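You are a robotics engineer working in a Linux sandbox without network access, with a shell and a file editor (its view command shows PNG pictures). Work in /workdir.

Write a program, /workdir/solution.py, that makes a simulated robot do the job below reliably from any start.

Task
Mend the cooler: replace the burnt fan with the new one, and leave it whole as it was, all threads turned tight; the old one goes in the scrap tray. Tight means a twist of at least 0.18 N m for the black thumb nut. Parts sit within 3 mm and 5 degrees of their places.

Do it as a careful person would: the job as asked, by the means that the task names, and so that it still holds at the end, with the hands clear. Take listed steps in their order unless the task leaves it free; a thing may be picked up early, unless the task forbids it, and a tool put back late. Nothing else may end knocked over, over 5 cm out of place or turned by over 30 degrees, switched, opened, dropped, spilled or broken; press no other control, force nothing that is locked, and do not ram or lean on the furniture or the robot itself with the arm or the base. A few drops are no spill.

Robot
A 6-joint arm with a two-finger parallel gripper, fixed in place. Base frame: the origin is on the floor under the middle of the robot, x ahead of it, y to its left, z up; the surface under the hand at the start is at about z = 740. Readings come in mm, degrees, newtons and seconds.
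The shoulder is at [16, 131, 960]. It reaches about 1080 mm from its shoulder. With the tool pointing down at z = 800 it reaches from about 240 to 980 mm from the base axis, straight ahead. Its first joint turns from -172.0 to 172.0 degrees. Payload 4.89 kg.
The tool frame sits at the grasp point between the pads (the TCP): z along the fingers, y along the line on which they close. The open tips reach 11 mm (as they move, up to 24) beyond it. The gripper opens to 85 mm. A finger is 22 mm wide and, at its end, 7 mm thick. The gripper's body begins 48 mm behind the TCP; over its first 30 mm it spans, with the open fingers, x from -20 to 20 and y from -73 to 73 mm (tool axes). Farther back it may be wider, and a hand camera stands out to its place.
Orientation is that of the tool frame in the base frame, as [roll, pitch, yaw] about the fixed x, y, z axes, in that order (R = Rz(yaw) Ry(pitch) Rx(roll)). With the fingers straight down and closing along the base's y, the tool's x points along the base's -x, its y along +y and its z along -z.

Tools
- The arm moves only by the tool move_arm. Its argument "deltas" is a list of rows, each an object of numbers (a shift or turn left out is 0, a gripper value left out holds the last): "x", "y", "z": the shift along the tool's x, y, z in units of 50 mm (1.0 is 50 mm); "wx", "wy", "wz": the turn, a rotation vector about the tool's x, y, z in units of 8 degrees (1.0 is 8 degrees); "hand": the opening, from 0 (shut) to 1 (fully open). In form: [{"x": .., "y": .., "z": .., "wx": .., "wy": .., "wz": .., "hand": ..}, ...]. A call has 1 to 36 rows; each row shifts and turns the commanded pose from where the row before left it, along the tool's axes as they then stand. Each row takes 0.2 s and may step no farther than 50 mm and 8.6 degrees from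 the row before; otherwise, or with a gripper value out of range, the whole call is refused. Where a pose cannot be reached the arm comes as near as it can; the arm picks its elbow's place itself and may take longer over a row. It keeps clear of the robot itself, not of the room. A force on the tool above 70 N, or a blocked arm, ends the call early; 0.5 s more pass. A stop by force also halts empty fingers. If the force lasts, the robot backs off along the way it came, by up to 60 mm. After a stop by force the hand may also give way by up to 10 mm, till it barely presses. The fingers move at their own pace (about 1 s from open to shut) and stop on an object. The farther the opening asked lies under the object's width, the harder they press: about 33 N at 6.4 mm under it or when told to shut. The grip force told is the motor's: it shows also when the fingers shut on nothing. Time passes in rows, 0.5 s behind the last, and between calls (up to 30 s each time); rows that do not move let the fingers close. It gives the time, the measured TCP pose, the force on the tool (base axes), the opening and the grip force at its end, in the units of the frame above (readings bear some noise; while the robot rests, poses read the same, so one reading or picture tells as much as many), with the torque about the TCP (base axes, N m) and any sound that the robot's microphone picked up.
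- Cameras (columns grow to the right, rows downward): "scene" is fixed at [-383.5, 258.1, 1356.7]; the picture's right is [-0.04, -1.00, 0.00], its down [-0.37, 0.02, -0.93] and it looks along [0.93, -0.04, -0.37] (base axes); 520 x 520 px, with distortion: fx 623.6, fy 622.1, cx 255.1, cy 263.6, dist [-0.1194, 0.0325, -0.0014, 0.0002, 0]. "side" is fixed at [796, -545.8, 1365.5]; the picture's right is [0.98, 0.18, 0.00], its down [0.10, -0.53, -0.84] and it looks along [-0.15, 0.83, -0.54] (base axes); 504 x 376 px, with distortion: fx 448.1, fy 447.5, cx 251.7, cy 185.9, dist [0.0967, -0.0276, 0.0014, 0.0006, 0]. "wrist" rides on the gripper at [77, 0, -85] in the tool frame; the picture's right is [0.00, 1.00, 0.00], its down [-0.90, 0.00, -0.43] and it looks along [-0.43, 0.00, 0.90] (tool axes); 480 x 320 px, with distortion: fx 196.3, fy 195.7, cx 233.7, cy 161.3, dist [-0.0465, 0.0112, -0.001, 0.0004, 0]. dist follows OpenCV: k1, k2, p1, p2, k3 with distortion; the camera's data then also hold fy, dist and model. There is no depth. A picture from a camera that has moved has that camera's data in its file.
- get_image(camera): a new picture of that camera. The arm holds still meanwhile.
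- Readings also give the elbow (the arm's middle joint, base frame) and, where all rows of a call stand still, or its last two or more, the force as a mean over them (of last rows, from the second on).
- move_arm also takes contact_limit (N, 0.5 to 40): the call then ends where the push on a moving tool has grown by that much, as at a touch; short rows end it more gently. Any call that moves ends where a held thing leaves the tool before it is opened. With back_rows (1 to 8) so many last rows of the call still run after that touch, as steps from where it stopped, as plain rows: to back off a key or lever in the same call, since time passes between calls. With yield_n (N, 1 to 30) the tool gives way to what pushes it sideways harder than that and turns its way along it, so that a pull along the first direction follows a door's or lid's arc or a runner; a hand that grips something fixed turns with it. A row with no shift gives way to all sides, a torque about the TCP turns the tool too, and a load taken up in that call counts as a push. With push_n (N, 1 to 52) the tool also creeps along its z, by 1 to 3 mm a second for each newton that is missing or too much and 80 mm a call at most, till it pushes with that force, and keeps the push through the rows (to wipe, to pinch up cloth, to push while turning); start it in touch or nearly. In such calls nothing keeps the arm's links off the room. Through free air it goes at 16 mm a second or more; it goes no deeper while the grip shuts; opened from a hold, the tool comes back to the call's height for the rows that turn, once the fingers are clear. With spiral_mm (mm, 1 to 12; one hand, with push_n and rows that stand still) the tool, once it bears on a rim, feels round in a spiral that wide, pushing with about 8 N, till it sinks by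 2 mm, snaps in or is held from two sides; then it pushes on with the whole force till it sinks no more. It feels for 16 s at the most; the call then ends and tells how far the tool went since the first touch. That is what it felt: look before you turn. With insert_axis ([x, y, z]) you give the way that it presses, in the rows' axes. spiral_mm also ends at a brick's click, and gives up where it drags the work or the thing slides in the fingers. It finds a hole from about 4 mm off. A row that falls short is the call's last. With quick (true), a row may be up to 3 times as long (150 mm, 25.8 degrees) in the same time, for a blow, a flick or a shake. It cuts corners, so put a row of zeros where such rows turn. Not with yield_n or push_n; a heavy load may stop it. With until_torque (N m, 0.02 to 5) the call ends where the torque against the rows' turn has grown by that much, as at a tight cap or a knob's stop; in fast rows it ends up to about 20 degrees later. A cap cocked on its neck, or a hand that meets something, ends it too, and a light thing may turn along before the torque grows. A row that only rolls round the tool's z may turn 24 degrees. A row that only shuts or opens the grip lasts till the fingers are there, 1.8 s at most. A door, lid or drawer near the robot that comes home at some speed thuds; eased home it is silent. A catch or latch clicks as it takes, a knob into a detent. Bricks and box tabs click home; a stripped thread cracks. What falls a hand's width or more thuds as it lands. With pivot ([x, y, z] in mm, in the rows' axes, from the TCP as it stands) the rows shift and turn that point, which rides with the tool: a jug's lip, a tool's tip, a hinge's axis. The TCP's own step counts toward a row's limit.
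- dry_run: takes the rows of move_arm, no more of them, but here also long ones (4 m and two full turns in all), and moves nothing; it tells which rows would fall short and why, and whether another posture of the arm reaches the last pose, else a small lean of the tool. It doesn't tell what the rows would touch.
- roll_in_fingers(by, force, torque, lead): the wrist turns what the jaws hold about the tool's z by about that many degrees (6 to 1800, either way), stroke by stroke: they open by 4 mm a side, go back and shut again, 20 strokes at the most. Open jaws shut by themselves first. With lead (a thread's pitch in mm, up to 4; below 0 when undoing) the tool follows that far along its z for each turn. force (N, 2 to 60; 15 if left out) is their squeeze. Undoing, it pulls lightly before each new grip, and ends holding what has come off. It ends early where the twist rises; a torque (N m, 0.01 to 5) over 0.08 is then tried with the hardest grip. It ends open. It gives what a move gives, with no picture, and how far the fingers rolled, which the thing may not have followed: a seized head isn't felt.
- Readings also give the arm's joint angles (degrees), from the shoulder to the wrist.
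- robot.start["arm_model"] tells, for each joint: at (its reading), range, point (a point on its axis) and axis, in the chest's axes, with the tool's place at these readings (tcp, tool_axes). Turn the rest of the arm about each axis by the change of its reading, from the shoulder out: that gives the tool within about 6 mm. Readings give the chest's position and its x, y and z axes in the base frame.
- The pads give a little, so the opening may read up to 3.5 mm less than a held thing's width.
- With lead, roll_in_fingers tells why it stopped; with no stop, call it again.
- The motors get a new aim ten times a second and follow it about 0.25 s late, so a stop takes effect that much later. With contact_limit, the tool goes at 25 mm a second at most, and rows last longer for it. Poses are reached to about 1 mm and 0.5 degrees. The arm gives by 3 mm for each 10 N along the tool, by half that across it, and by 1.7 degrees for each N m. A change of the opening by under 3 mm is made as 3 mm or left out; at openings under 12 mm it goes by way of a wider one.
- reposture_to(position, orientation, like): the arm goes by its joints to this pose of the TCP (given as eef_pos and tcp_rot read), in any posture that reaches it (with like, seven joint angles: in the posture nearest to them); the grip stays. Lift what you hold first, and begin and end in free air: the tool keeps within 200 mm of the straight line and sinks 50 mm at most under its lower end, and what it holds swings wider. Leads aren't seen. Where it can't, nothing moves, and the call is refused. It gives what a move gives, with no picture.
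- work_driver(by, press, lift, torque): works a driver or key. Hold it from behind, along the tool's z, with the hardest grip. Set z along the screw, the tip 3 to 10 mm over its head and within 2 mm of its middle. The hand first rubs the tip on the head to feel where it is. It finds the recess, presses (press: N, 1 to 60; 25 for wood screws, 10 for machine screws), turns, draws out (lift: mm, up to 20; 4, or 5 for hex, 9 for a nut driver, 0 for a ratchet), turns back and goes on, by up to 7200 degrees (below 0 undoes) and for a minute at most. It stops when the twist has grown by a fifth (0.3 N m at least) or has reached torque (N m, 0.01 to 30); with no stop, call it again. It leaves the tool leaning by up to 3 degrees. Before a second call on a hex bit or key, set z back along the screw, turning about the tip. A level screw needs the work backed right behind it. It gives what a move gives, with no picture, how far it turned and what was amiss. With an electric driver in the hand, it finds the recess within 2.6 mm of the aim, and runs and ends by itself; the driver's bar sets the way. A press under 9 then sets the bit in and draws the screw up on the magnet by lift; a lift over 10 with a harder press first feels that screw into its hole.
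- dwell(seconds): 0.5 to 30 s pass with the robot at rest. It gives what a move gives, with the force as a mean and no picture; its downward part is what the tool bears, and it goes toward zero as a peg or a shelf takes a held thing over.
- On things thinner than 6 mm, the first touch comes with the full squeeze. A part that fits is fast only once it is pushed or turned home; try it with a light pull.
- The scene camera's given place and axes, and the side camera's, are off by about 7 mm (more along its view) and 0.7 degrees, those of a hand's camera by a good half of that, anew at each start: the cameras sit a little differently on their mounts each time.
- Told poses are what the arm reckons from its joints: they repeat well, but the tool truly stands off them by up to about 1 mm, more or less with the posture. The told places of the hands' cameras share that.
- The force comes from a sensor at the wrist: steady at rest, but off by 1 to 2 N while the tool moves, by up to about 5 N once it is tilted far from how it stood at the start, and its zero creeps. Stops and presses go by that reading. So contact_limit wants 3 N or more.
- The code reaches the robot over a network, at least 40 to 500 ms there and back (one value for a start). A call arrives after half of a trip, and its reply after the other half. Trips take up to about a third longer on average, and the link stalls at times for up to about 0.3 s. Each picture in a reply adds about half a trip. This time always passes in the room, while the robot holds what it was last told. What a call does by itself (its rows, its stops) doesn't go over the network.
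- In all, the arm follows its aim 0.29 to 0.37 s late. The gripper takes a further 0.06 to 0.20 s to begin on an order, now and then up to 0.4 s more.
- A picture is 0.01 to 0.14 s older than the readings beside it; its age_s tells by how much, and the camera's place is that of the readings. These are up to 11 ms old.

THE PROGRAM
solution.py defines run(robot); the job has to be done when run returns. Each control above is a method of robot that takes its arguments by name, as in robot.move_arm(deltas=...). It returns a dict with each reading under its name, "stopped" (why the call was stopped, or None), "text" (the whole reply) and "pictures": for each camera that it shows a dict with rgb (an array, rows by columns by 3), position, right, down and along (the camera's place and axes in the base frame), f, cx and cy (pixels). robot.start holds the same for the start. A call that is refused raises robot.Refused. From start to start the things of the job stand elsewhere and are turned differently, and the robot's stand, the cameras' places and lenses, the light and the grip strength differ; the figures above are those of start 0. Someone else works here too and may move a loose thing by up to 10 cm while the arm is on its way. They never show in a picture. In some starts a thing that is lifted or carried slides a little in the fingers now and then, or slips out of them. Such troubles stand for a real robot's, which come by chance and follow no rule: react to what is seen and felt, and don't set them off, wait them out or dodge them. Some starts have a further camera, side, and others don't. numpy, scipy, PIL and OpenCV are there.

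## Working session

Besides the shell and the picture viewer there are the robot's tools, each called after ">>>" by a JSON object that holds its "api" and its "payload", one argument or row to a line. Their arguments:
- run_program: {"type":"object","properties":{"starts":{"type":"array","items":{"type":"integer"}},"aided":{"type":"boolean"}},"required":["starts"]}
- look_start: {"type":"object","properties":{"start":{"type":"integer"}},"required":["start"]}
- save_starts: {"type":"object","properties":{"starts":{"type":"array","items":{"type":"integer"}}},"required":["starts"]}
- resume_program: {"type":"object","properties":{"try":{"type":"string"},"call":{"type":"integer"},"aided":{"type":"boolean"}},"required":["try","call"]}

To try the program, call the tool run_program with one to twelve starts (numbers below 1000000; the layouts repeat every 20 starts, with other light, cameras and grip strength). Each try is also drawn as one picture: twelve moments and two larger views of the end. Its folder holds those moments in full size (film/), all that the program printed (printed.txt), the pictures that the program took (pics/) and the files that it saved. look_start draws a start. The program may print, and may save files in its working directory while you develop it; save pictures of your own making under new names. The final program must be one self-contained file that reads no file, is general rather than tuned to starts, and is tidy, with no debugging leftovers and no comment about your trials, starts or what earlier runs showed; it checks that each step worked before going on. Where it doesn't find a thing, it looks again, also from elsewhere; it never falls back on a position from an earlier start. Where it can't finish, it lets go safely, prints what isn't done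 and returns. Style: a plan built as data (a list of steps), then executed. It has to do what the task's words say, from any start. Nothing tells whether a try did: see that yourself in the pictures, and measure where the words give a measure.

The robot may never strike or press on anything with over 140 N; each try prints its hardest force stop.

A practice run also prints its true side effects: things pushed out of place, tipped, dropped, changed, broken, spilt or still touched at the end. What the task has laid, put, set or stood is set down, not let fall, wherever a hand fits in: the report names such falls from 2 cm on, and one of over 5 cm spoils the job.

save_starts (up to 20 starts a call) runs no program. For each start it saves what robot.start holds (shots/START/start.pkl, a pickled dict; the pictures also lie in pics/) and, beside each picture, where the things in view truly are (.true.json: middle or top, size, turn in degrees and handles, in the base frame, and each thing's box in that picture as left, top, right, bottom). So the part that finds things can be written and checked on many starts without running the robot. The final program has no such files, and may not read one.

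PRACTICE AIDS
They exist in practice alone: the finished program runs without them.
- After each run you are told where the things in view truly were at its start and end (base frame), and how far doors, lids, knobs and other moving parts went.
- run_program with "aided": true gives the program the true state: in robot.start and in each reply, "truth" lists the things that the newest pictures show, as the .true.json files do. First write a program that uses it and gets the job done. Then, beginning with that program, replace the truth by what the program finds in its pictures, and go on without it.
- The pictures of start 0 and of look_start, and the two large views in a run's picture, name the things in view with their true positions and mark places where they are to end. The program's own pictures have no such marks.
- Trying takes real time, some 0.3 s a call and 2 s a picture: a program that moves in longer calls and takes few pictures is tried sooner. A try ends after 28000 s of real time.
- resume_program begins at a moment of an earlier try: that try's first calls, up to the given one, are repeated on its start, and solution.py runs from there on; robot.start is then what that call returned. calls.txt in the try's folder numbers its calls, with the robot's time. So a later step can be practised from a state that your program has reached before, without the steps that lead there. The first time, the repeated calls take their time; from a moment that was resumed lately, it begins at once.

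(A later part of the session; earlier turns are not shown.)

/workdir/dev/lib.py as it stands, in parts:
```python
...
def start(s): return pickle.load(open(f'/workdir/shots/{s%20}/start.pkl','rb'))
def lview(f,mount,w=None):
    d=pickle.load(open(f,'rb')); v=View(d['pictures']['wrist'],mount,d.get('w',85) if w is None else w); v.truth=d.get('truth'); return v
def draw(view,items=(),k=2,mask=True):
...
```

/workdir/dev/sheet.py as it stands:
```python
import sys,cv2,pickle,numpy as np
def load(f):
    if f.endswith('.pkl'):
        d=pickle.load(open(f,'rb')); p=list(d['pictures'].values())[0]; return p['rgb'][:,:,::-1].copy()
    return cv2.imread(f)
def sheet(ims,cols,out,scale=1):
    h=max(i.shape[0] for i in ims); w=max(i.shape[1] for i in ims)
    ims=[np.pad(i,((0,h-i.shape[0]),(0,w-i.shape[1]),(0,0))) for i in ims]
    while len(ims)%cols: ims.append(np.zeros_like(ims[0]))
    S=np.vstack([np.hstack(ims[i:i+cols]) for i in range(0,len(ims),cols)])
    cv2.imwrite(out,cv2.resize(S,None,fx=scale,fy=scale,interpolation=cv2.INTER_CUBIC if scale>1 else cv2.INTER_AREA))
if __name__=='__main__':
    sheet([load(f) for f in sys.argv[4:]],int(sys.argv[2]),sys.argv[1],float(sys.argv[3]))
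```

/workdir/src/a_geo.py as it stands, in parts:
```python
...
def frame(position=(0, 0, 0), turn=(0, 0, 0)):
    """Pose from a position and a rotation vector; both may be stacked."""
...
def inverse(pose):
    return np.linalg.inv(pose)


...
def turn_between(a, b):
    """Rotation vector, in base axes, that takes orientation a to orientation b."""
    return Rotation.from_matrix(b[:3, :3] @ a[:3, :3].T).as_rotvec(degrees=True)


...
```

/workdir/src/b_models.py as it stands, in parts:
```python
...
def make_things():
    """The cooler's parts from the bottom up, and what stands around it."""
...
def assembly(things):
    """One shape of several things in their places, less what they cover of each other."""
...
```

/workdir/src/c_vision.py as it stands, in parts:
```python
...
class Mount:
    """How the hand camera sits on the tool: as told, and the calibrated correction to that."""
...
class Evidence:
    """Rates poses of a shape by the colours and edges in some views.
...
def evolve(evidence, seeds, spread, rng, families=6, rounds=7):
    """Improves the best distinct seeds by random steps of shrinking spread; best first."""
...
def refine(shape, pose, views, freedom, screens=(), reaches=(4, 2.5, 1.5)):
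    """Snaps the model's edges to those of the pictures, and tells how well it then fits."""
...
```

```bash
cd /workdir && cat src/c_vision.py dev/lib.py dev/t1.py dev/base.py
```

```text
# ---------------------------------------------------------------------------- pictures

MAT_RGB = np.float32([100, 140, 109])
EDGE_BINS = 8
EDGE_WORTH = 6.0        # mm2 of matching colour that one mm of matching edge is worth

Fit = namedtuple("Fit", "pose support fill seen")


class Mount:
    """How the hand camera sits on the tool: as told, and the calibrated correction to that."""

    def __init__(self, start):
        tool = frame(start["eef_pos"])
        tool[:3, :3] = Rotation.from_matrix(np.transpose(start["arm_model"]["tool_axes"])).as_matrix()
        self.told = inverse(tool) @ self.camera_pose(start["pictures"]["wrist"])
        self.correction = frame()

    @staticmethod
    def camera_pose(picture):
        pose = frame(picture["position"])
        axes = np.transpose([picture["right"], picture["down"], picture["along"]])
        pose[:3, :3] = Rotation.from_matrix(axes).as_matrix()
        return pose


class View:
    """An undistorted, white-balanced picture of the hand camera with its colour and edge maps."""

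    def __init__(self, picture, mount, opening):
        self.mount = mount
        self.tool = Mount.camera_pose(picture) @ inverse(mount.told)
        self.focal = np.array([picture["f"], picture.get("fy", picture["f"])])
        self.centre = np.array([picture["cx"], picture["cy"]])
        self.height, self.width = picture["rgb"].shape[:2]
        lens = np.array([[self.focal[0], 0, self.centre[0]], [0, self.focal[1], self.centre[1]], [0, 0, 1]])
        maps = cv2.initUndistortRectifyMap(lens, np.float64(picture.get("dist", np.zeros(5))), None, lens,
                                           (self.width, self.height), cv2.CV_32FC1)
        image = cv2.remap(np.float32(picture["rgb"]), *maps, cv2.INTER_CUBIC, borderMode=cv2.BORDER_REPLICATE)
        self.image = cv2.GaussianBlur(self._balance(image), (0, 0), 0.7)
        self.clear = ~self.cover([box.at(self.tool) for box in finger_boxes(opening)], 3)
        self.clear[:2] = self.clear[-2:] = self.clear[:, :2] = self.clear[:, -2:] = False
        self.colours = self._classify()
        self.ridges = self._ridges()

    @staticmethod
    def _balance(image):
        pixels = image[::3, ::3].reshape(-1, 3)
        mat = pixels[(pixels[:, 1] > 1.15 * pixels[:, 0]) & (pixels[:, 1] > 1.08 * pixels[:, 2]) & (pixels[:, 1] > 45)]
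        if len(mat) < 300:
            return image
        return image * MAT_RGB / np.median(mat[mat[:, 1] >= np.percentile(mat[:, 1], 30)], 0)

    def _classify(self):
        r, g, b = cv2.split(self.image)
        level = (r + g + b) / 3
        scale, light = level + 18, level / MAT_RGB.mean()
        redness = (r - np.maximum(g, b)) / scale
        grey = 1 - ramp((np.maximum(np.maximum(r, g), b) - np.minimum(np.minimum(r, g), b)) / scale, 0.15, 0.25)
        maps = {"mat": ramp((g - np.maximum(r, b)) / scale, 0.08, 0.16) * ramp(light, 0.2, 0.35),
                "dark": np.maximum(grey * (1 - ramp(light, 0.7, 1.0)), 1 - ramp(light, 0.2, 0.35)),
                "metal": grey * ramp(light, 0.35, 0.55),
                "grey": grey,
                "white": grey * ramp(light, 0.8, 1.1),
                "blue": ramp((b - np.maximum(r, g)) / scale, 0.15, 0.35),
                "yellow": ramp((np.minimum(r, g) - b) / scale, 0.25, 0.45) * (1 - ramp(redness, 0.33, 0.43)),
                "red": ramp(redness, 0.6, 0.9)}
        maps["brown"] = ramp(redness, 0.08, 0.18) * (1 - maps["red"]) * (1 - maps["yellow"])
        return np.float16([maps[name] for name in COLOURS])

    def gradients(self):
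        return [cv2.Sobel(self.image, cv2.CV_32F, *order, scale=1 / 8) for order in ((1, 0), (0, 1))]

    def _ridges(self):
        """For each direction, how much more of an edge runs that way here than round about."""
        gx, gy = self.gradients()
        xx, xy, yy = (gx * gx).sum(2), (gx * gy).sum(2), (gy * gy).sum(2)
        ridges = []
        for angle in np.arange(EDGE_BINS) * np.pi / EDGE_BINS:
            c, s = float(np.cos(angle)), float(np.sin(angle))
            across = np.maximum(s * s * xx - 2 * s * c * xy + c * c * yy, 0)
            strength = np.tanh(np.sqrt(across) / 12) * (across / (xx + yy + 1e-3)) ** 2
            ridges.append((cv2.GaussianBlur(strength, (0, 0), 1) - cv2.blur(strength, (13, 13))) * self.clear)
        return np.float16(ridges)

    def camera(self):
        return self.tool @ self.mount.told @ self.mount.correction

    def pixels(self, local):
        """Picture positions of points given in the camera's frame."""
        return local[..., :2] / np.maximum(local[..., 2:], 5) * self.focal.astype(local.dtype) + self.centre.astype(local.dtype)

    def project(self, points):
        return self.pixels(carry(inverse(self.camera()), points))

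    def cells(self, pixels):
        """Row and column indices; what lies outside the picture falls on its blind border."""
        return (np.clip(pixels[..., 1] + 0.5, 0, self.height - 1).astype(int),
                np.clip(pixels[..., 0] + 0.5, 0, self.width - 1).astype(int))

    def at_height(self, pixels, z):
        """Where the rays through the pixels come down to height z."""
        camera = self.camera()
        rays = np.c_[(pixels - self.centre) / self.focal, np.ones(len(pixels))] @ camera[:3, :3].T
        return camera[:3, 3] + rays * ((z - camera[2, 3]) / np.minimum(rays[:, 2], -0.05))[:, None]

    def cover(self, boxes, margin):
        """The pixels that the boxes cover."""
        mask = np.zeros((self.height, self.width), np.uint8)
        for box in boxes:
            local = carry(inverse(self.camera()), box.skin(max(box.half)))
            outline = self.pixels(local[local[:, 2] > 10])
            if len(outline) > 2:
                cv2.fillConvexPoly(mask, cv2.convexHull(np.int32(np.round(outline))), 1)
        return cv2.dilate(mask, np.ones((2 * margin + 1, 2 * margin + 1), np.uint8)) > 0

    def bench(self):
        """The pixels within the outline of the mat."""
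        mat = cv2.morphologyEx(np.uint8(self.colours[0] > 0.5), cv2.MORPH_OPEN, np.ones((5, 5), np.uint8))
        mask = np.zeros_like(mat)
        mat[self.image.mean(2) < 0.55 * MAT_RGB.mean()] = 0
        if mat.any():
            cv2.fillConvexPoly(mask, cv2.convexHull(cv2.findNonZero(mat)), 1)
        return mask > 0


# ---------------------------------------------------------------------------- fitting models to pictures

class Evidence:
    """Rates poses of a shape by the colours and edges in some views.

    A colour says nothing where one of the known things shows the same colour.
    """
    ALIKE = ({"dark", "metal", "grey", "white"}, {"brown", "dark"})

    def __init__(self, shape, views, known=(), bench_only=False):
        self.views = views
        self.patches = self._thin(shape.patches, 6, 220)
        self.edges = self._thin(shape.edges, 12, 260)
        self.votes = []
        for view in views:
            votes = (2 * view.colours - 1) * view.clear
            for colour in np.unique(self.patches[:, 7]).astype(int):
                alike = {COLOURS[colour]}.union(*(group for group in self.ALIKE if COLOURS[colour] in group))
                boxes = [box.at(thing.pose) for thing in known
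                         for box, shown in zip(thing.shape.boxes, thing.shape.colours) if shown in alike]
                mute = view.cover(boxes, 2) | (~view.bench() if bench_only else False)
                votes[colour][mute] = np.minimum(votes[colour][mute], 0)
            self.votes.append(votes)

    @staticmethod
    def _thin(rows, weight_column, count):
        kept = np.float32(rows[np.random.default_rng(0).permutation(len(rows))[:count]])
        kept[:, weight_column] *= len(rows) / len(kept)
        return kept

    def __call__(self, poses):
        return np.concatenate([self._rate(poses[i:i + 300]) for i in range(0, len(poses), 300)])

    def _rate(self, poses):
        patches, edges, total = self.patches, self.edges, np.zeros(len(poses))
        for view, votes in zip(self.views, self.votes):
            local = np.float32(inverse(view.camera()) @ poses)
            axes, origins = local[:, :3, :3].transpose(0, 2, 1), local[:, None, :3, 3]
            eyes = -np.einsum("hij,hj->hi", axes, origins[:, 0])

            def facing(rows, column):
                normals = rows[:, column:column + 3]
                return eyes @ normals.T - (rows[:, :3] * normals).sum(1)

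            points = patches[:, :3] @ axes + origins
            area = patches[:, 6] * np.maximum(facing(patches, 3), 0) / np.linalg.norm(points, axis=2)
            total += (area * votes[(patches[:, 7].astype(int), *view.cells(view.pixels(points)))]).sum(1)

            points = edges[:, :3] @ axes + origins
            pixels = view.pixels(points)
            run = view.pixels(points + edges[:, 3:6] @ axes) - pixels
            direction = np.round(np.arctan2(run[..., 1], run[..., 0]) * EDGE_BINS / np.pi).astype(int) % EDGE_BINS
            shown = edge_shows(facing(edges, 6) > 0, facing(edges, 9) > 0, edges)
            total += EDGE_WORTH * (shown * edges[:, 12] * view.ridges[(direction, *view.cells(pixels))]).sum(1)
        return total

    def likely_pixels(self, index, count, rng):
        """Random pixels of one view that have the shape's main colour and are not accounted for."""
        colour = np.bincount(self.patches[:, 7].astype(int), self.patches[:, 6]).argmax()
        weights = cv2.blur(np.float32(self.votes[index][colour] > 0.3), (5, 5)).ravel().astype(float) ** 2 + 1e-9
        rows, columns = np.divmod(rng.choice(weights.size, count, p=weights / weights.sum()), self.views[index].width)
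        return np.c_[columns, rows].astype(float)


def edge_shows(first_face, second_face, edges):
    return (first_face ^ second_face) | (first_face & second_face & (edges[:, 13] > 0))


def evolve(evidence, seeds, spread, rng, families=6, rounds=7):
    """Improves the best distinct seeds by random steps of shrinking spread; best first."""
    scores = evidence(seeds)
    parents = []
    for index in np.argsort(-scores)[:300]:
        if len(parents) < families and all(distance(seeds[index], other) > 2 * max(spread[:3])
                                           or angle_between(seeds[index], other) > 25 for other in parents):
            parents.append(seeds[index])
    parents = np.array(parents)
    for scale in np.geomspace(1, 0.12, rounds):
        steps = rng.normal(size=(len(parents), 90, 6)) * spread * scale * rng.uniform(0.3, 1, (len(parents), 90, 1))
        steps[:, 0] = 0
        children = parents[:, None] @ nudge(steps.reshape(-1, 6)).reshape(len(parents), -1, 4, 4)
        scores = evidence(children.reshape(-1, 4, 4)).reshape(len(parents), -1)
        parents = children[np.arange(len(parents)), scores.argmax(1)]
    return parents[np.argsort(-scores.max(1))]


Match = namedtuple("Match", "view points normals targets found")


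def match_edges(view, gradients, shape, pose, reach, screens=()):
    """For each visible edge sample, the nearest clear edge of the picture within reach pixels."""
    eye = view.camera()[:3, 3]
    edges = shape.edges
    sight = carry(inverse(pose), eye) - edges[:, :3]
    edges = edges[edge_shows((sight * edges[:, 6:9]).sum(1) > 0, (sight * edges[:, 9:12]).sum(1) > 0, edges)]
    points = carry(pose, edges[:, :3])
    pixels = view.project(points)
    run = view.project(points + edges[:, 3:6] @ pose[:3, :3].T) - pixels
    lengths = np.linalg.norm(run, axis=1)
    visible = view.clear[view.cells(pixels)] & (lengths > 0.35 * np.median(lengths))
    for box in [box.at(pose) for box in shape.boxes if len(shape.boxes) > 1] + list(screens):
        visible &= ~box.hides(points, eye)
    if not visible.any():
        return Match(view, np.zeros((0, 3)), np.zeros((0, 2)), np.zeros(0), np.zeros(0, bool))
    pixels, normals = pixels[visible], unit(run[visible, ::-1] * (1, -1))
    offsets = np.arange(-reach - 0.5, reach + 0.51, 0.5)
    probes = np.float32(pixels[:, None] + offsets[:, None] * normals[:, None])
    gx, gy = (cv2.remap(image, probes, None, cv2.INTER_CUBIC) for image in gradients)
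    across = np.linalg.norm(gx * normals[:, None, :1] + gy * normals[:, None, 1:], axis=2)
    along = np.linalg.norm(gx * normals[:, None, 1:] - gy * normals[:, None, :1], axis=2)
    before, here, after = across[:, :-2], across[:, 1:-1], across[:, 2:]
    peaks = (here >= before) & (here > after) & (here > 2.5) & (here > 1.5 * along[:, 1:-1])
    merit = peaks * np.sqrt(np.minimum(here, 40)) * np.exp(-0.5 * (offsets[1:-1] / (0.7 * reach)) ** 2)
    best = np.arange(len(pixels)), merit.argmax(1)
    fine = 0.25 * (before[best] - after[best]) / np.minimum(before[best] - 2 * here[best] + after[best], -1e-6)
    targets = (pixels * normals).sum(1) + offsets[1:-1][best[1]] + np.clip(fine, -0.25, 0.25)
    return Match(view, edges[visible, :3], normals, targets, merit[best] > 0)


def misfits(matches, pose, camera_step=None):
    """Pixel distances of the matched edges from the model's."""
    result = []
    for match in matches:
        camera = match.view.camera() if camera_step is None else match.view.camera() @ nudge(camera_step)
        pixels = match.view.pixels(carry(inverse(camera) @ pose, match.points))
        result.append(np.where(match.found, (pixels * match.normals).sum(1) - match.targets, 99))
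    return np.concatenate(result)


def solve(matches, pose, freedom, tolerance, camera_freedom=(0,) * 6):
    """Robust least squares for the pose, and for the camera's mount if that has freedom."""
    freedom = np.r_[freedom, camera_freedom].astype(float)
    free = np.flatnonzero(freedom)
    step = np.zeros(12)

    def errors(values):
        return misfits(matches, pose @ nudge(values[:6]), values[6:] if values[6:].any() else None)

    now = errors(step)
    slopes = np.transpose([(errors(0.01 * np.eye(12)[i]) - now) / 0.01 for i in free])
    for _ in range(6):
        weights = (np.abs(now) < 50) / (1 + (now / tolerance) ** 2) ** 2
        prior = 1 / freedom[free] ** 2
        step[free] -= np.linalg.solve(slopes.T @ (slopes * weights[:, None]) + np.diag(prior),
                                      slopes.T @ (weights * now) + prior * step[free])
        now = errors(step)
    return pose @ nudge(step[:6]), nudge(step[6:])


def refine(shape, pose, views, freedom, screens=(), reaches=(4, 2.5, 1.5)):
    """Snaps the model's edges to those of the pictures, and tells how well it then fits."""
    gradients = [view.gradients() for view in views]
    for reach in reaches:
        matches = [match_edges(view, slopes, shape, pose, reach, screens) for view, slopes in zip(views, gradients)]
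        pose, _ = solve(matches, pose, freedom, reach / 2)
    errors = np.abs(misfits(matches, pose))
    support = float(np.mean(errors < 0.8)) if len(errors) > 10 else 0.0
    return Fit(pose, support, *colour_fill(shape, pose, views, screens))


def colour_fill(shape, pose, views, screens=()):
    """The share of the visible surface that has its colour, and the best share in view."""
    points, normals = carry(pose, shape.patches[:, :3]), shape.patches[:, 3:6] @ pose[:3, :3].T
    right = total = seen = 0.0
    for view in views:
        eye = view.camera()[:3, 3]
        area = shape.patches[:, 6] * np.maximum((unit(eye - points) * normals).sum(1), 0)
        cells = view.cells(view.project(points))
        visible = view.clear[cells]
        for box in screens:
            visible &= ~box.hides(points, eye)
        right += (area * visible * view.colours[(shape.patches[:, 7].astype(int), *cells)]).sum()
        total += (area * visible).sum()
        seen = max(seen, (area * visible).sum() / area.sum())
    return float(right / max(total, 1e-6)), float(seen)


def calibrate(shape, pose, views, rng):
    """Fits the camera's mount and the shape's place on the bench to views from all round."""
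    mount, gradients = views[0].mount, [view.gradients() for view in views]
    poses = [evolve(Evidence(shape, [view]), pose[None], np.array([7, 7, 4, 0, 0, 1.5]), rng, rounds=9)[0] for view in views]
    poses = [refine(shape, own, [view], (4, 4, 4, 0.5, 0.5, 1)).pose for view, own in zip(views, poses)]
    for reach, tolerance in ((2, 30), (3, 2), (2, 1), (1.5, 0.6), (1.5, 0.6)):
        matches = [match_edges(view, slopes, shape, own, reach) for view, slopes, own in zip(views, gradients, poses)]
        pose, step = solve(matches, pose, (20, 20, 0, 0, 0, 5), tolerance, (4, 4, 4, 0.5, 0.5, 0.5))
        mount.correction = mount.correction @ step
        poses = [pose] * len(views)
    return refine(shape, pose, views, (2, 2, 0, 0, 0, 1), reaches=(1.5,))


import pickle,glob,json,time,sys,os
os.environ.setdefault('OPENBLAS_NUM_THREADS','1')
exec(''.join(open(f).read() for f in sorted(glob.glob('/workdir/src/[a-z]_*.py'))))
sys.path.insert(0,'/workdir/dev')
from sheet import sheet
def start(s): return pickle.load(open(f'/workdir/shots/{s%20}/start.pkl','rb'))
def lview(f,mount,w=None):
    d=pickle.load(open(f,'rb')); v=View(d['pictures']['wrist'],mount,d.get('w',85) if w is None else w); v.truth=d.get('truth'); return v
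def draw(view,items=(),k=2,mask=True):
    im=cv2.resize(np.uint8(np.clip(view.image,0,255))[:,:,::-1],None,fx=k,fy=k,interpolation=cv2.INTER_CUBIC)
    if mask:
        cs,_=cv2.findContours(cv2.resize(np.uint8(view.clear),None,fx=k,fy=k,interpolation=cv2.INTER_NEAREST),cv2.RETR_LIST,cv2.CHAIN_APPROX_SIMPLE); cv2.drawContours(im,cs,-1,(255,0,255),1)
    for shape,pose in items:
        m=match_edges(view,view.gradients(),shape,pose,1.5); e=misfits([m],pose)
        for p,x in zip(view.project(carry(pose,m.points)),e):
            cv2.circle(im,tuple(int(round(((c+.5)*k-.5)*16)) for c in p),20,(0,255,0) if abs(x)<0.8 else (0,0,255),-1,cv2.LINE_AA,4)
    return im
def truth_pose(t): return frame(t['centre'],t['yaw']*UP)
from lib import *
th=make_things(); whole=assembly([t for t in th.values() if t.home is not None]); print(len(whole.edges),len(whole.patches))
ims=[];out={}
for s in [0,1,2,3,4,5,6,7,8,12,13,14]:
    m=Mount(start(s)); t0=time.time()
    vs=[lview(f'/workdir/runs/010_start{s}/{n}.pkl',m) for n in ('high','cal0','cal1','cal2','cal3')]
    g=[t for t in vs[0].truth if t['name']=='fan grille'][0]; T=frame([*g['centre'][:2],740],g['yaw']*UP)
    t1=time.time(); fit=calibrate(whole,T@frame((3,-2,0),(0,0,1)),vs,np.random.default_rng(0))
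    c=m.correction; out[s]=(c,fit.pose)
    print(s,np.round((inverse(T)@fit.pose)[:3,3],2),round(heading(fit.pose)-g['yaw'],2),'sup %.2f fill %.2f'%fit[1:3],np.round(c[:3,3],1),np.round(turn_between(np.eye(4),c),2),'%.1f %.1f'%(t1-t0,time.time()-t1))
    if s in (0,7): ims+=[draw(v,[(whole,fit.pose)]) for v in vs[1:3]]
pickle.dump(out,open('/workdir/dev/cal.pkl','wb'))
sheet(ims,2,'/workdir/v/a.png',0.9)
import numpy as np, cv2, pickle, os, time
from scipy.spatial.transform import Rotation as Rot

def down(yaw):
    """tool pointing down, tool x along base direction yaw (deg)"""
    c,s=np.cos(np.radians(yaw)),np.sin(np.radians(yaw))
    return np.array([[c,s,0],[s,-c,0],[0,0,-1.]])


def short(t):
    return ' | '.join(l for l in t.split('\n') if not l.startswith(('chest','elbow','joint','tcp_rot','mean')))
def tr(a,name,cam='side'):
    rep=a.r.get_image(camera=cam)
    print('   TRUTH',[(t['name'][-9:],t.get('centre'),t.get('yaw'),t.get('tilt')) for t in rep['truth'] if any(n in t['name'] for n in name.split(','))])
def tip(w): return float(np.interp(w,[0,26,40,52,60,85],[24,23.8,22.4,20.5,18.6,10.8]))
class Arm:
    def __init__(s,robot):
        s.r=robot; s.take(robot.start,True)
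    def take(s,rep,sync=False):
        s.last=rep
        s.p=np.array(rep['eef_pos'],float); s.R=Rot.from_euler('xyz',rep['tcp_rot'],degrees=True).as_matrix()
        if sync or rep['stopped'] or np.linalg.norm(s.cp-s.p)>6 or Rot.from_matrix(s.cR.T@s.R).magnitude()>0.03: s.cp,s.cR=s.p.copy(),s.R.copy()
        return rep
    def log(s,tag):
        r=s.last
        print(tag,'t',r['t'],'p',r['eef_pos'],r['tcp_rot'],'F',r['contact_force'],'Tz',r['wrist_torque'][2],'w',r['gripper_width'],'ff',r['finger_force'],'j7',r['joint angles'][-1],(r['stopped'] or '')[:70],r.get('sound',''))
    def rows(s,p,R,step=40,turn=8,hand=None):
        p0,R0=s.cp,s.cR
        p=np.array(p,float)
        rv=Rot.from_matrix(R0.T@R).as_rotvec(degrees=True)
        n=max(1,int(np.ceil(np.linalg.norm(p-p0)/step)),int(np.ceil(np.linalg.norm(rv)/turn)))
        out=[];Rc=R0
        for i in range(n):
            d=Rc.T@(p-p0)/n/50; w=rv/n/8
            row=dict(x=d[0],y=d[1],z=d[2],wx=w[0],wy=w[1],wz=w[2])
            row={k:float(v) for k,v in row.items()}
            if hand is not None: row['hand']=hand/85
            out.append(row); Rc=Rc@Rot.from_rotvec(rv/n,degrees=True).as_matrix()
        return out
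    def go(s,p,R=None,step=40,hand=None,tag='go',quiet=False,**kw):
        R=s.cR if R is None else R
        rows=s.rows(p,R,step,hand=hand)
        s.cp,s.cR=np.array(p,float),R
        for i in range(0,len(rows),36):
            s.take(s.r.move_arm(deltas=rows[i:i+36],**kw))
            if s.last['stopped']: break
        if not quiet or s.last['stopped']: s.log(tag+str(np.round(p,1)))
        return s.last
    def raw(s,rows,tag='raw',**kw):
        for r in rows:
            s.cp=s.cp+s.cR@np.array([r.get(k,0) for k in 'xyz'])*50
            s.cR=s.cR@Rot.from_rotvec(np.array([r.get(k,0) for k in ('wx','wy','wz')])*8,degrees=True).as_matrix()
        s.take(s.r.move_arm(deltas=rows,**kw),sync='push_n' in kw or 'yield_n' in kw); s.log(tag); return s.last
    def fine(s,p,R):
        s.go(p,R,quiet=True)
        for i in range(2):
            if np.linalg.norm(s.p-p)<0.6 and Rot.from_matrix(R.T@s.R).magnitude()<0.005: break
            s.cp,s.cR=s.p.copy(),s.R.copy(); s.go(p,R,quiet=True)
    def hand(s,w):
        s.take(s.r.move_arm(deltas=[dict(hand=w/85)])); s.log('hand %s'%w); return s.last
    def pic(s,name,cam='wrist'):
        rep=s.r.get_image(camera=cam)
        pickle.dump(dict(rep,p=s.p,R=s.R,w=s.last['gripper_width']),open(f'{name}.pkl','wb'))
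        return rep['pictures'][cam]
```

```bash
cd /workdir && cat dev/e8.py dev/meas.py dev/sheet.py; python3 - <<'E'
import pickle
d=pickle.load(open('runs/010_start0/cal0.pkl','rb'))
print(d.keys()); print({k:v for k,v in d['pictures']['wrist'].items() if k!='rgb'}); 
for t in d['truth']: print(t)
d=pickle.load(open('shots/0/start.pkl','rb'))
print({k:v for k,v in d.items() if k not in('pictures','text','truth')})
E
```

```text
def j1(p): return np.degrees(np.arctan2(p[1],p[0]-60)-np.arcsin(133.3/np.hypot(p[0]-60,p[1])))
def run(robot):
    a=Arm(robot); st=dict(yaw=180.)
    T=robot.start['truth']
    get=lambda n:[t for t in T if t['name']==n][0]
    c=np.array(get('fan grille')['centre']); c[2]=0; cy=get('fan grille')['yaw']
    u=np.array([np.cos(np.radians(cy)),np.sin(np.radians(cy)),0]); n=np.array([-u[1],u[0],0])
    def go(p,yaw=None,**kw):
        p=np.array(p,float)
        if yaw is None: yaw=st['yaw']
        lo=j1(p)+12
        yaw=lo+(yaw-lo)%360
        if yaw>lo+336: yaw=lo+336 if yaw<lo+348 else lo
        k=int(abs(yaw-st['yaw'])//120)+1; p0=a.cp.copy()
        for i in range(1,k+1): a.go(p0+(p-p0)*i/k,down(st['yaw']+(yaw-st['yaw'])*i/k),quiet=True,**kw)
        st['yaw']=yaw
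    def newfan():
        for cam in ('wrist','scene'):
            f=[t for t in robot.get_image(camera=cam)['truth'] if t['name']=='fan' and min(np.linalg.norm(np.array(t['centre'])-(c+[0,0,800]+s*44*u)) for s in(-1,1))>5]
            if f: return f[0]
    go([a.p[0],a.p[1],1100]); go([680,0,1100],180); a.pic('survey')
    b=cy-90
    go(c+[0,0,1050]+n*60,b); a.pic('high')
    for i,(dy,z,off) in enumerate(((0,930,50),(90,930,30),(170,930,50),(-90,930,30))):
        y=b+dy; x=np.array([np.cos(np.radians(y)),np.sin(np.radians(y)),0])
        go(c+[0,0,z]-x*(off if dy!=0 else 30),y); a.pic('cal%d'%i)
    f=newfan(); print('fan',f['centre'],f['yaw'],'start',[t['centre'] for t in T if t['name']=='fan' and t['centre'][2]<760])
    def best(f):
        fc=np.array(f['centre']); out=[]
        for k in range(4):
            y=f['yaw']+90*k; x=np.array([np.cos(np.radians(y)),np.sin(np.radians(y)),0]); yy=np.array([-x[1],x[0],0])
            def dist(q):
                d=q-c; return min(np.hypot(max(abs(d@u)-95,0),max(abs(d@n)-30,0)), 200-d@n if abs(d@u)<230 else 999)
            lo=j1(fc)+15
            out.append((min(dist(fc+x*95),dist(fc+yy*65),dist(fc-yy*65),40)-100*((y-lo)%360>330),y))
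        return max(out)[1]
    spots=[c-n*170+u*100,c-n*170-u*120,c-u*230,c-n*200]
    for k in range(4):
        y=best(f); fc=np.array(f['centre']); fc[2]=0
        go([a.cp[0],a.cp[1],930]); go(fc+[0,0,930],y,hand=58); go(fc+[0,0,890])
        if k==0: a.pic('fan_hi')
        g=newfan()
        if g['centre']!=f['centre']:
            print('MOVED',f['centre'],f['yaw'],g['centre'],g['yaw']); f=g; continue
        go(fc+[0,0,815]); 
        if k==0: a.pic('fan_lo')
        go(fc+[0,0,777],step=20,contact_limit=8); a.take(robot.move_arm(deltas=[dict(hand=0)]))
        def rel(tag):
            g=newfan()
            if g is None: print(tag,'gone'); return
            r=a.R.T@(np.array(g['centre'])-a.p)
            print(tag,'t',a.last['t'],'rel',np.round(r,1),'tilt',g['tilt'],'w',a.last['gripper_width'],'ff',a.last['finger_force'],a.last['stopped'] or '',[l for l in a.last['text'].split('\n') if 'ound' in l or 'hear' in l])
        go(fc+[0,0,915]); rel('up')
        go(spots[k]+[0,0,915],b+90); rel('over')
        if k==0: a.pic('fan_held')
        go(spots[k]+[0,0,785]); rel('low')
        go(spots[k]+[0,0,770],step=2,contact_limit=4); a.take(robot.move_arm(deltas=[dict(hand=58/85)]))
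        go(spots[k]+[0,0,860]); f=newfan(); print('  fan',f['centre'],f['yaw'],f['tilt'])
        if f['tilt']>5: a.pic('fallen'); break
import numpy as np,cv2,pickle,json,glob
from scipy.spatial.transform import Rotation as Rot
def cam(p): return np.array(p['position'],float),np.array([p['right'],p['down'],p['along']],float).T
def proj(p,X):
    C,R=cam(p); q=(X-C)@R; x,y=q[:,0]/q[:,2],q[:,1]/q[:,2]; k1,k2,p1,p2,k3=p['dist']; r=x*x+y*y; s=1+k1*r+k2*r*r+k3*r**3
    return np.c_[p['f']*(x*s+2*p1*x*y+p2*(r+2*x*x))+p['cx'],p['fy']*(y*s+p1*(r+2*y*y)+2*p2*x*y)+p['cy']]
def ortho(p,c,z,half,res):
    xs=np.arange(-half[0],half[0],res); ys=np.arange(-half[1],half[1],res)
    U,V=np.meshgrid(xs,ys); X=np.c_[c[0]+V.ravel(),c[1]+U.ravel(),np.full(U.size,z)]
    uv=proj(p,X).astype(np.float32).reshape(*U.shape,2)
    im=cv2.remap(p['rgb'][:,:,::-1].copy(),uv[...,0],uv[...,1],cv2.INTER_CUBIC)
    for x in range(-200,201,20):
        i=int((x+half[0])/res); cv2.line(im,(i,0),(i,12),(0,0,255)); cv2.putText(im,str(x),(i-10,24),0,0.4,(0,0,255))
        i=int((x+half[1])/res); cv2.line(im,(0,i),(12,i),(0,0,255)); cv2.putText(im,str(x),(14,i+4),0,0.4,(0,0,255))
    return im
if __name__=='__main__':
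    for s in range(20):
        d=pickle.load(open(f'shots/{s}/start.pkl','rb')); p=d['pictures']['wrist']; C,R=cam(p)
        Rt=np.array(d['arm_model']['tool_axes']).T
        im=p['rgb'].reshape(-1,3).astype(float); g=(im[:,1]>im[:,0]*1.15)&(im[:,1]>im[:,2]*1.02)&(im[:,1]>50)
        print(s,np.round(Rt.T@(C-d['eef_pos']),1),np.round(Rt.T@R[:,2],3),p['f'],p['cx'],p['cy'],p['dist'][:2],'mat',np.median(im[g],0))
    L=lambda f:pickle.load(open(f,'rb'))['pictures']['wrist']
    a=ortho(L('runs/006_start10/seat2.pkl'),(630,-150),746,(140,65),0.25)
    b=ortho(L('runs/006_start10/seat2.pkl'),(630,-150),786,(140,50),0.25)
    c=ortho(L('runs/006_start10/t_frame.pkl'),(319,-149),750,(140,35),0.25)
    e=ortho(L('runs/006_start10/t_grille.pkl'),(500,-150),749,(140,35),0.25)
    f=ortho(L('runs/006_start10/t_cass.pkl'),(410,-149),752,(140,35),0.25)
    cv2.imwrite('v/a.png',np.vstack([a,b,c,e,f]))
import sys,cv2,pickle,numpy as np
def load(f):
    if f.endswith('.pkl'):
        d=pickle.load(open(f,'rb')); p=list(d['pictures'].values())[0]; return p['rgb'][:,:,::-1].copy()
    return cv2.imread(f)
def sheet(ims,cols,out,scale=1):
    h=max(i.shape[0] for i in ims); w=max(i.shape[1] for i in ims)
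    ims=[np.pad(i,((0,h-i.shape[0]),(0,w-i.shape[1]),(0,0))) for i in ims]
    while len(ims)%cols: ims.append(np.zeros_like(ims[0]))
    S=np.vstack([np.hstack(ims[i:i+cols]) for i in range(0,len(ims),cols)])
    cv2.imwrite(out,cv2.resize(S,None,fx=scale,fy=scale,interpolation=cv2.INTER_CUBIC if scale>1 else cv2.INTER_AREA))
if __name__=='__main__':
    sheet([load(f) for f in sys.argv[4:]],int(sys.argv[2]),sys.argv[1],float(sys.argv[3]))
dict_keys(['stopped', 'text', 'taken', 'truth', 'pictures', 'p', 'R', 'w'])
{'position': array([ 590.1,  235.4, 1014.5]), 'right': array([-0.7062,  0.708 ,  0.0049]), 'down': array([0.6412, 0.6367, 0.4284]), 'along': array([ 0.3001,  0.3057, -0.9036]), 'f': 196.3, 'cx': 233.7, 'cy': 161.3, 'fy': 195.7, 'dist': array([-0.0465,  0.0112, -0.001 ,  0.0004,  0.    ]), 'model': 'radial', 'age_s': 0.096}
{'name': 'fan', 'centre': [591.0, 300.0, 800.0], 'size': [40.0, 40.0, 28.0], 'yaw': -45.0, 'tilt': 0, 'foot_top_z': [786.0, 814.0]}
{'name': 'fan', 'centre': [828.0, 138.0, 754.0], 'size': [40.0, 40.0, 28.0], 'yaw': 33.0, 'tilt': 0, 'foot_top_z': [740.0, 768.0]}
{'name': 'fan', 'centre': [653.0, 238.0, 800.0], 'size': [40.0, 40.0, 28.0], 'yaw': -45.0, 'tilt': 0, 'foot_top_z': [786.0, 814.0]}
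{'name': 'blue fan frame', 'centre': [622.0, 269.0, 819.0], 'size': [184.0, 52.0, 10.0], 'yaw': -45.0, 'tilt': 0, 'foot_top_z': [814.0, 824.0]}
{'name': 'yellow filter cassette', 'centre': [622.0, 269.0, 830.0], 'size': [184.0, 48.0, 12.0], 'yaw': -45.0, 'tilt': 0, 'foot_top_z': [824.0, 836.0]}
{'name': 'fan grille', 'centre': [622.0, 269.0, 840.0], 'size': [184.0, 52.0, 9.0], 'yaw': -45.0, 'tilt': 0, 'foot_top_z': [836.0, 845.0]}
{'name': 'black thumb nut', 'centre': [564.0, 327.0, 853.0], 'size': [26.0, 26.0, 17.0], 'yaw': -45.0, 'tilt': 0, 'foot_top_z': [845.0, 862.0]}
{'name': 'black thumb nut', 'centre': [680.0, 211.0, 853.0], 'size': [26.0, 26.0, 17.0], 'yaw': -45.0, 'tilt': 0, 'foot_top_z': [845.0, 862.0]}
{'name': 'burnt fan', 'centre': [622.0, 269.0, 800.0], 'size': [40.0, 40.0, 28.0], 'yaw': -45.0, 'tilt': 0, 'foot_top_z': [786.0, 814.0]}
{'name': 'scrap tray', 'top': [887.0, 32.0, 744.0], 'size': [114.0, 114.0], 'yaw': -45.0}
{'name': 'leaflet', 'centre': [878.0, 343.0, 873.0], 'size': [420.0, 193.0, 265.0], 'yaw': -42.0, 'tilt': 0, 'foot_top_z': [740.0, 1005.0]}
{'name': 'scrap tray', 'centre': [887.0, 32.0, 755.0], 'size': [120.0, 120.0, 30.0], 'yaw': -45.0, 'tilt': 0, 'foot_top_z': [740.0, 770.0]}
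{'stopped': None, 't': 0.0, 'eef_pos': [487.7, 283.2, 1099.6], 'tcp_rot': [180.0, 0.1, 180.0], 'contact_force': [0.0, 0.0, 0.0], 'wrist_torque': [0.0, 0.0, 0.0], 'gripper_width': 85.2, 'finger_force': 0.0, 'joint angles': [18.4, 0.7, 0.0, 95.6, 96.4, 90.0, 18.4], 'elbow': [62.9, 7.9, 1385.1], 'chest position': [-0.2, 0.2, 960.1], 'chest axes': [[1.0, 0.0, 0.0], [0.0, 1.0, 0.0], [0.0, 0.0, 1.0]], 'arm_model': {'at': [18.38, 0.72, 0.0, 95.64, 96.41, 90.03, 18.4], 'range': [[-170.0, 170.0], [-95.0, 112.0], [0.0, 0.0], [2.0, 164.0], [-66.0, 273.0], [-170.0, 170.0], [-175.0, 175.0]], 'point': [[60.0, 0.0, 0.0], [16.5, 131.0, 0.0], [16.5, 131.0, 0.0], [62.9, 8.3, 425.0], [432.6, 131.2, 381.5], [392.6, 251.7, 381.5], [487.6, 283.2, 281.6]], 'axis': [[0.0, 0.0, 1.0], [-0.3153, 0.949, 0.0], [0.0, 0.0, 0.0], [-0.3153, 0.949, 0.0], [0.3153, -0.949, 0.0], [-0.949, -0.3153, -0.0009], [0.001, -0.0002, -1.0]], 'slides': [False, False, False, False, False, False, False], 'tcp': [487.7, 283.2, 139.6], 'tool_axes': [[-1.0, 0.0004, -0.001], [0.0004, 1.0, -0.0002], [0.001, -0.0002, -1.0]]}}
```

View /workdir/v/a.png

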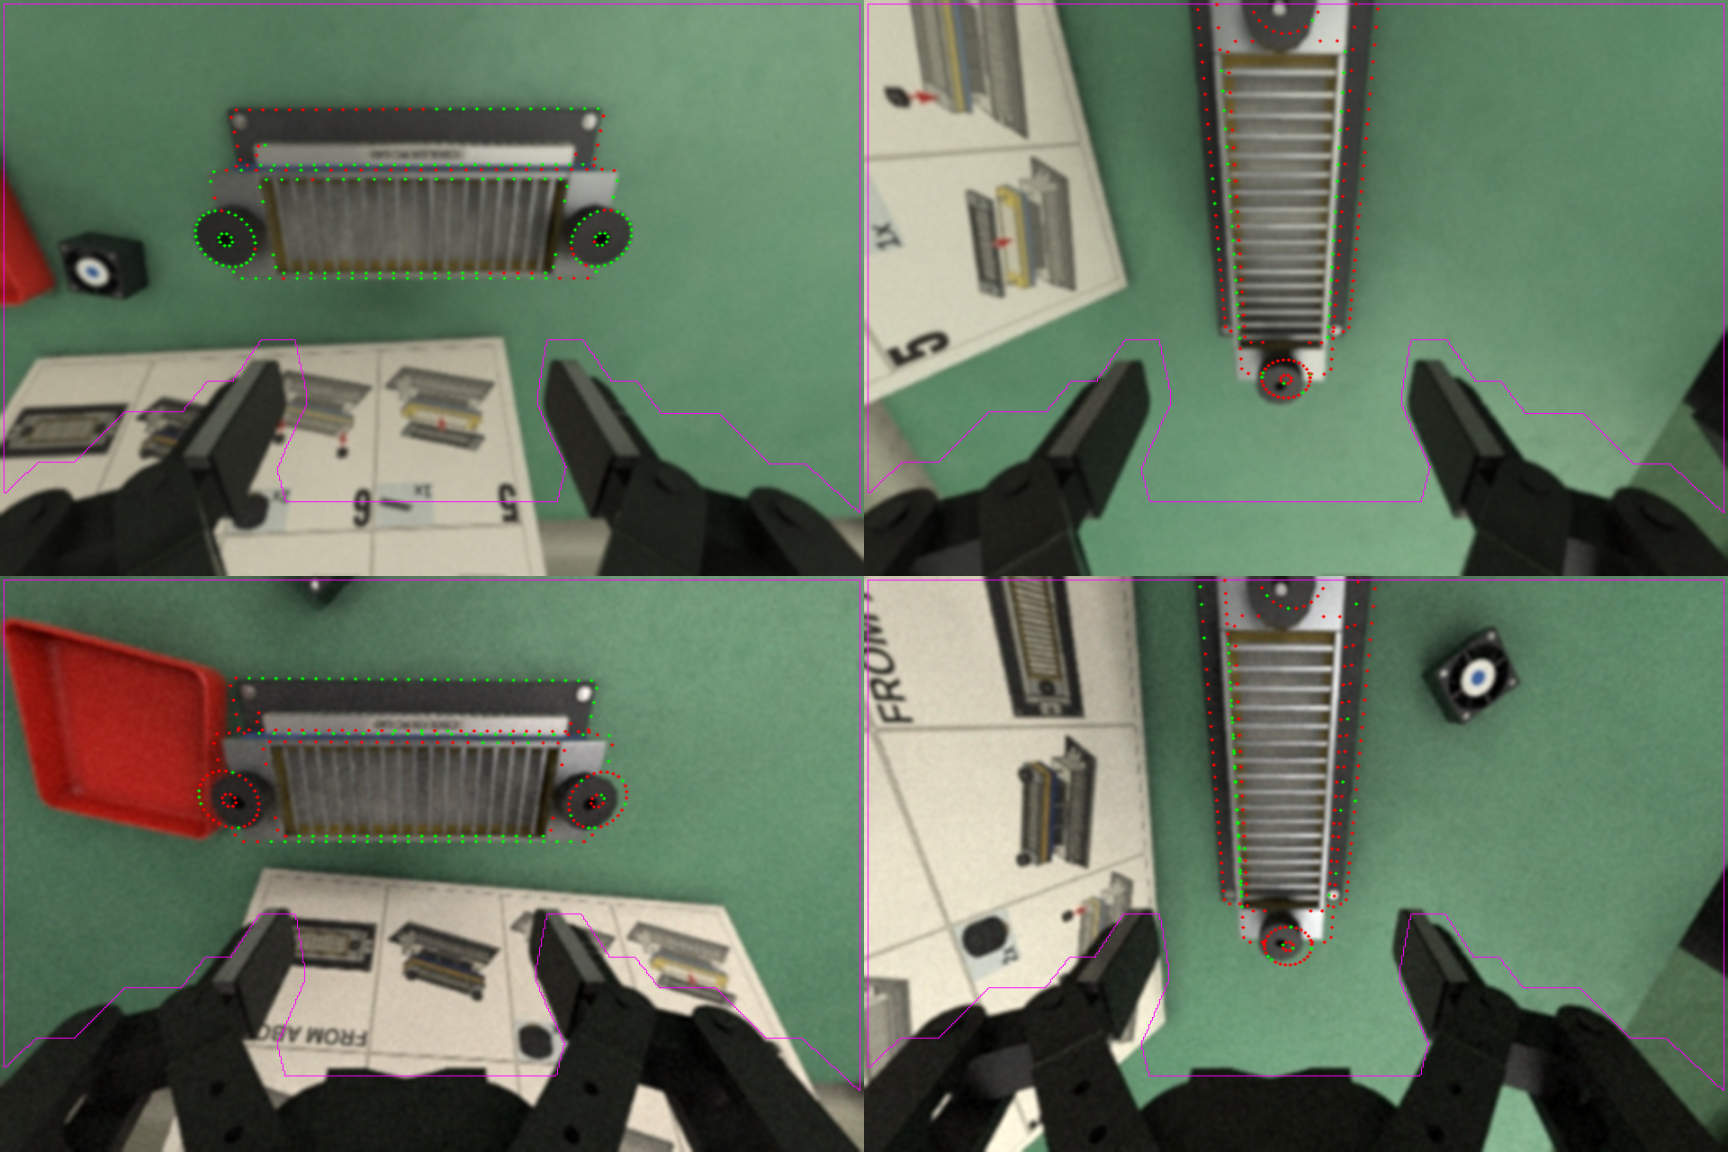

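```bash
cd /workdir && cat > dev/t2.py <<'E'
from lib import *
th=make_things(); whole=assembly([t for t in th.values() if t.home is not None])
ims=[]
rng=np.random.default_rng(0)
for s in [0,7,3]:
    m=Mount(start(s))
    vs=[lview(f'/workdir/runs/010_start{s}/{n}.pkl',m) for n in ('high','cal0','cal1','cal2','cal3')]
    g=[t for t in vs[0].truth if t['name']=='fan grille'][0]; T=frame([*g['centre'][:2],740],g['yaw']*UP)
    for v in vs:
        own=evolve(Evidence(whole,[v]),T[None],np.array([7,7,4,0,0,1.5]),rng,rounds=9)[0]
        f=refine(whole,own,[v],(4,4,4,.5,.5,1))
        print(s,np.round((inverse(T)@own)[:3,3],1),np.round((inverse(T)@f.pose)[:3,3],1),np.round(turn_between(T,f.pose),2),'%.2f'%f.support)
        if s==7: ims.append(draw(v,[(whole,f.pose)],k=3,mask=False)[:720,250:1200])
sheet(ims[1:],2,'/workdir/v/a.png',1)
E
cd dev && python3 t2.py
```

```text
0 [ 4.1 -6.6  4.6] [ 4.4 -1.6 10. ] [ 1.36 -1.73 -0.09] 0.43
0 [-0.3 -2.6 -4.7] [ 1.3 -2.4 -1.7] [-0.43 -0.28 -0.03] 0.41
0 [10.3 -3.6  1.2] [10.1 -4.1 -1.7] [-0.31 -0.07  3.58] 0.21
0 [-1.1  7.4  1.9] [0.6 6.7 4.4] [-0.69 -0.38  3.56] 0.33
0 [10.9  4.2  2.5] [12.2  1.3  2.5] [-1.1   0.23 -3.96] 0.26
7 [ 8.1 -2.8  9.3] [ 8.9 -1.5  4.7] [-0.22 -0.7   5.59] 0.33
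7 [-12.4  -5.1  -5.1] [-12.   -3.3  -3.6] [-0.08 -0.68 -0.24] 0.43
7 [ 1.4 -0.7 -4. ] [ 0.3 -0.4 -1.8] [ 0.28  0.61 -0.37] 0.26
7 [ 0.9  4.8 -4.1] [-0.5  6.5 -3.9] [-0.06 -0.94 -0.37] 0.59
7 [-7.   2.6 -1.2] [-10.7  -0.4  -3.2] [ 1.24  0.75 -2.18] 0.42
3 [-2.9 -0.4 -4.2] [-2.   3.1 -6.5] [-0.26  0.3  -0.04] 0.74
3 [ 2.9  2.8 -5.7] [ 3.8  2.6 -8.3] [-0.23  0.77  0.12] 0.55
3 [-3.   5.   1.6] [-5.3  2.6  7.8] [ 0.72  0.81 -0.94] 0.30
3 [ 8.8 -0.7  1.3] [ 9.3  0.1 -6.6] [-0.04 -0.67 -0.04] 0.52
3 [-5.7 -3.4 -2. ] [-5.6 -4.  -4.9] [-0.15 -1.34 -0.06] 0.30
```

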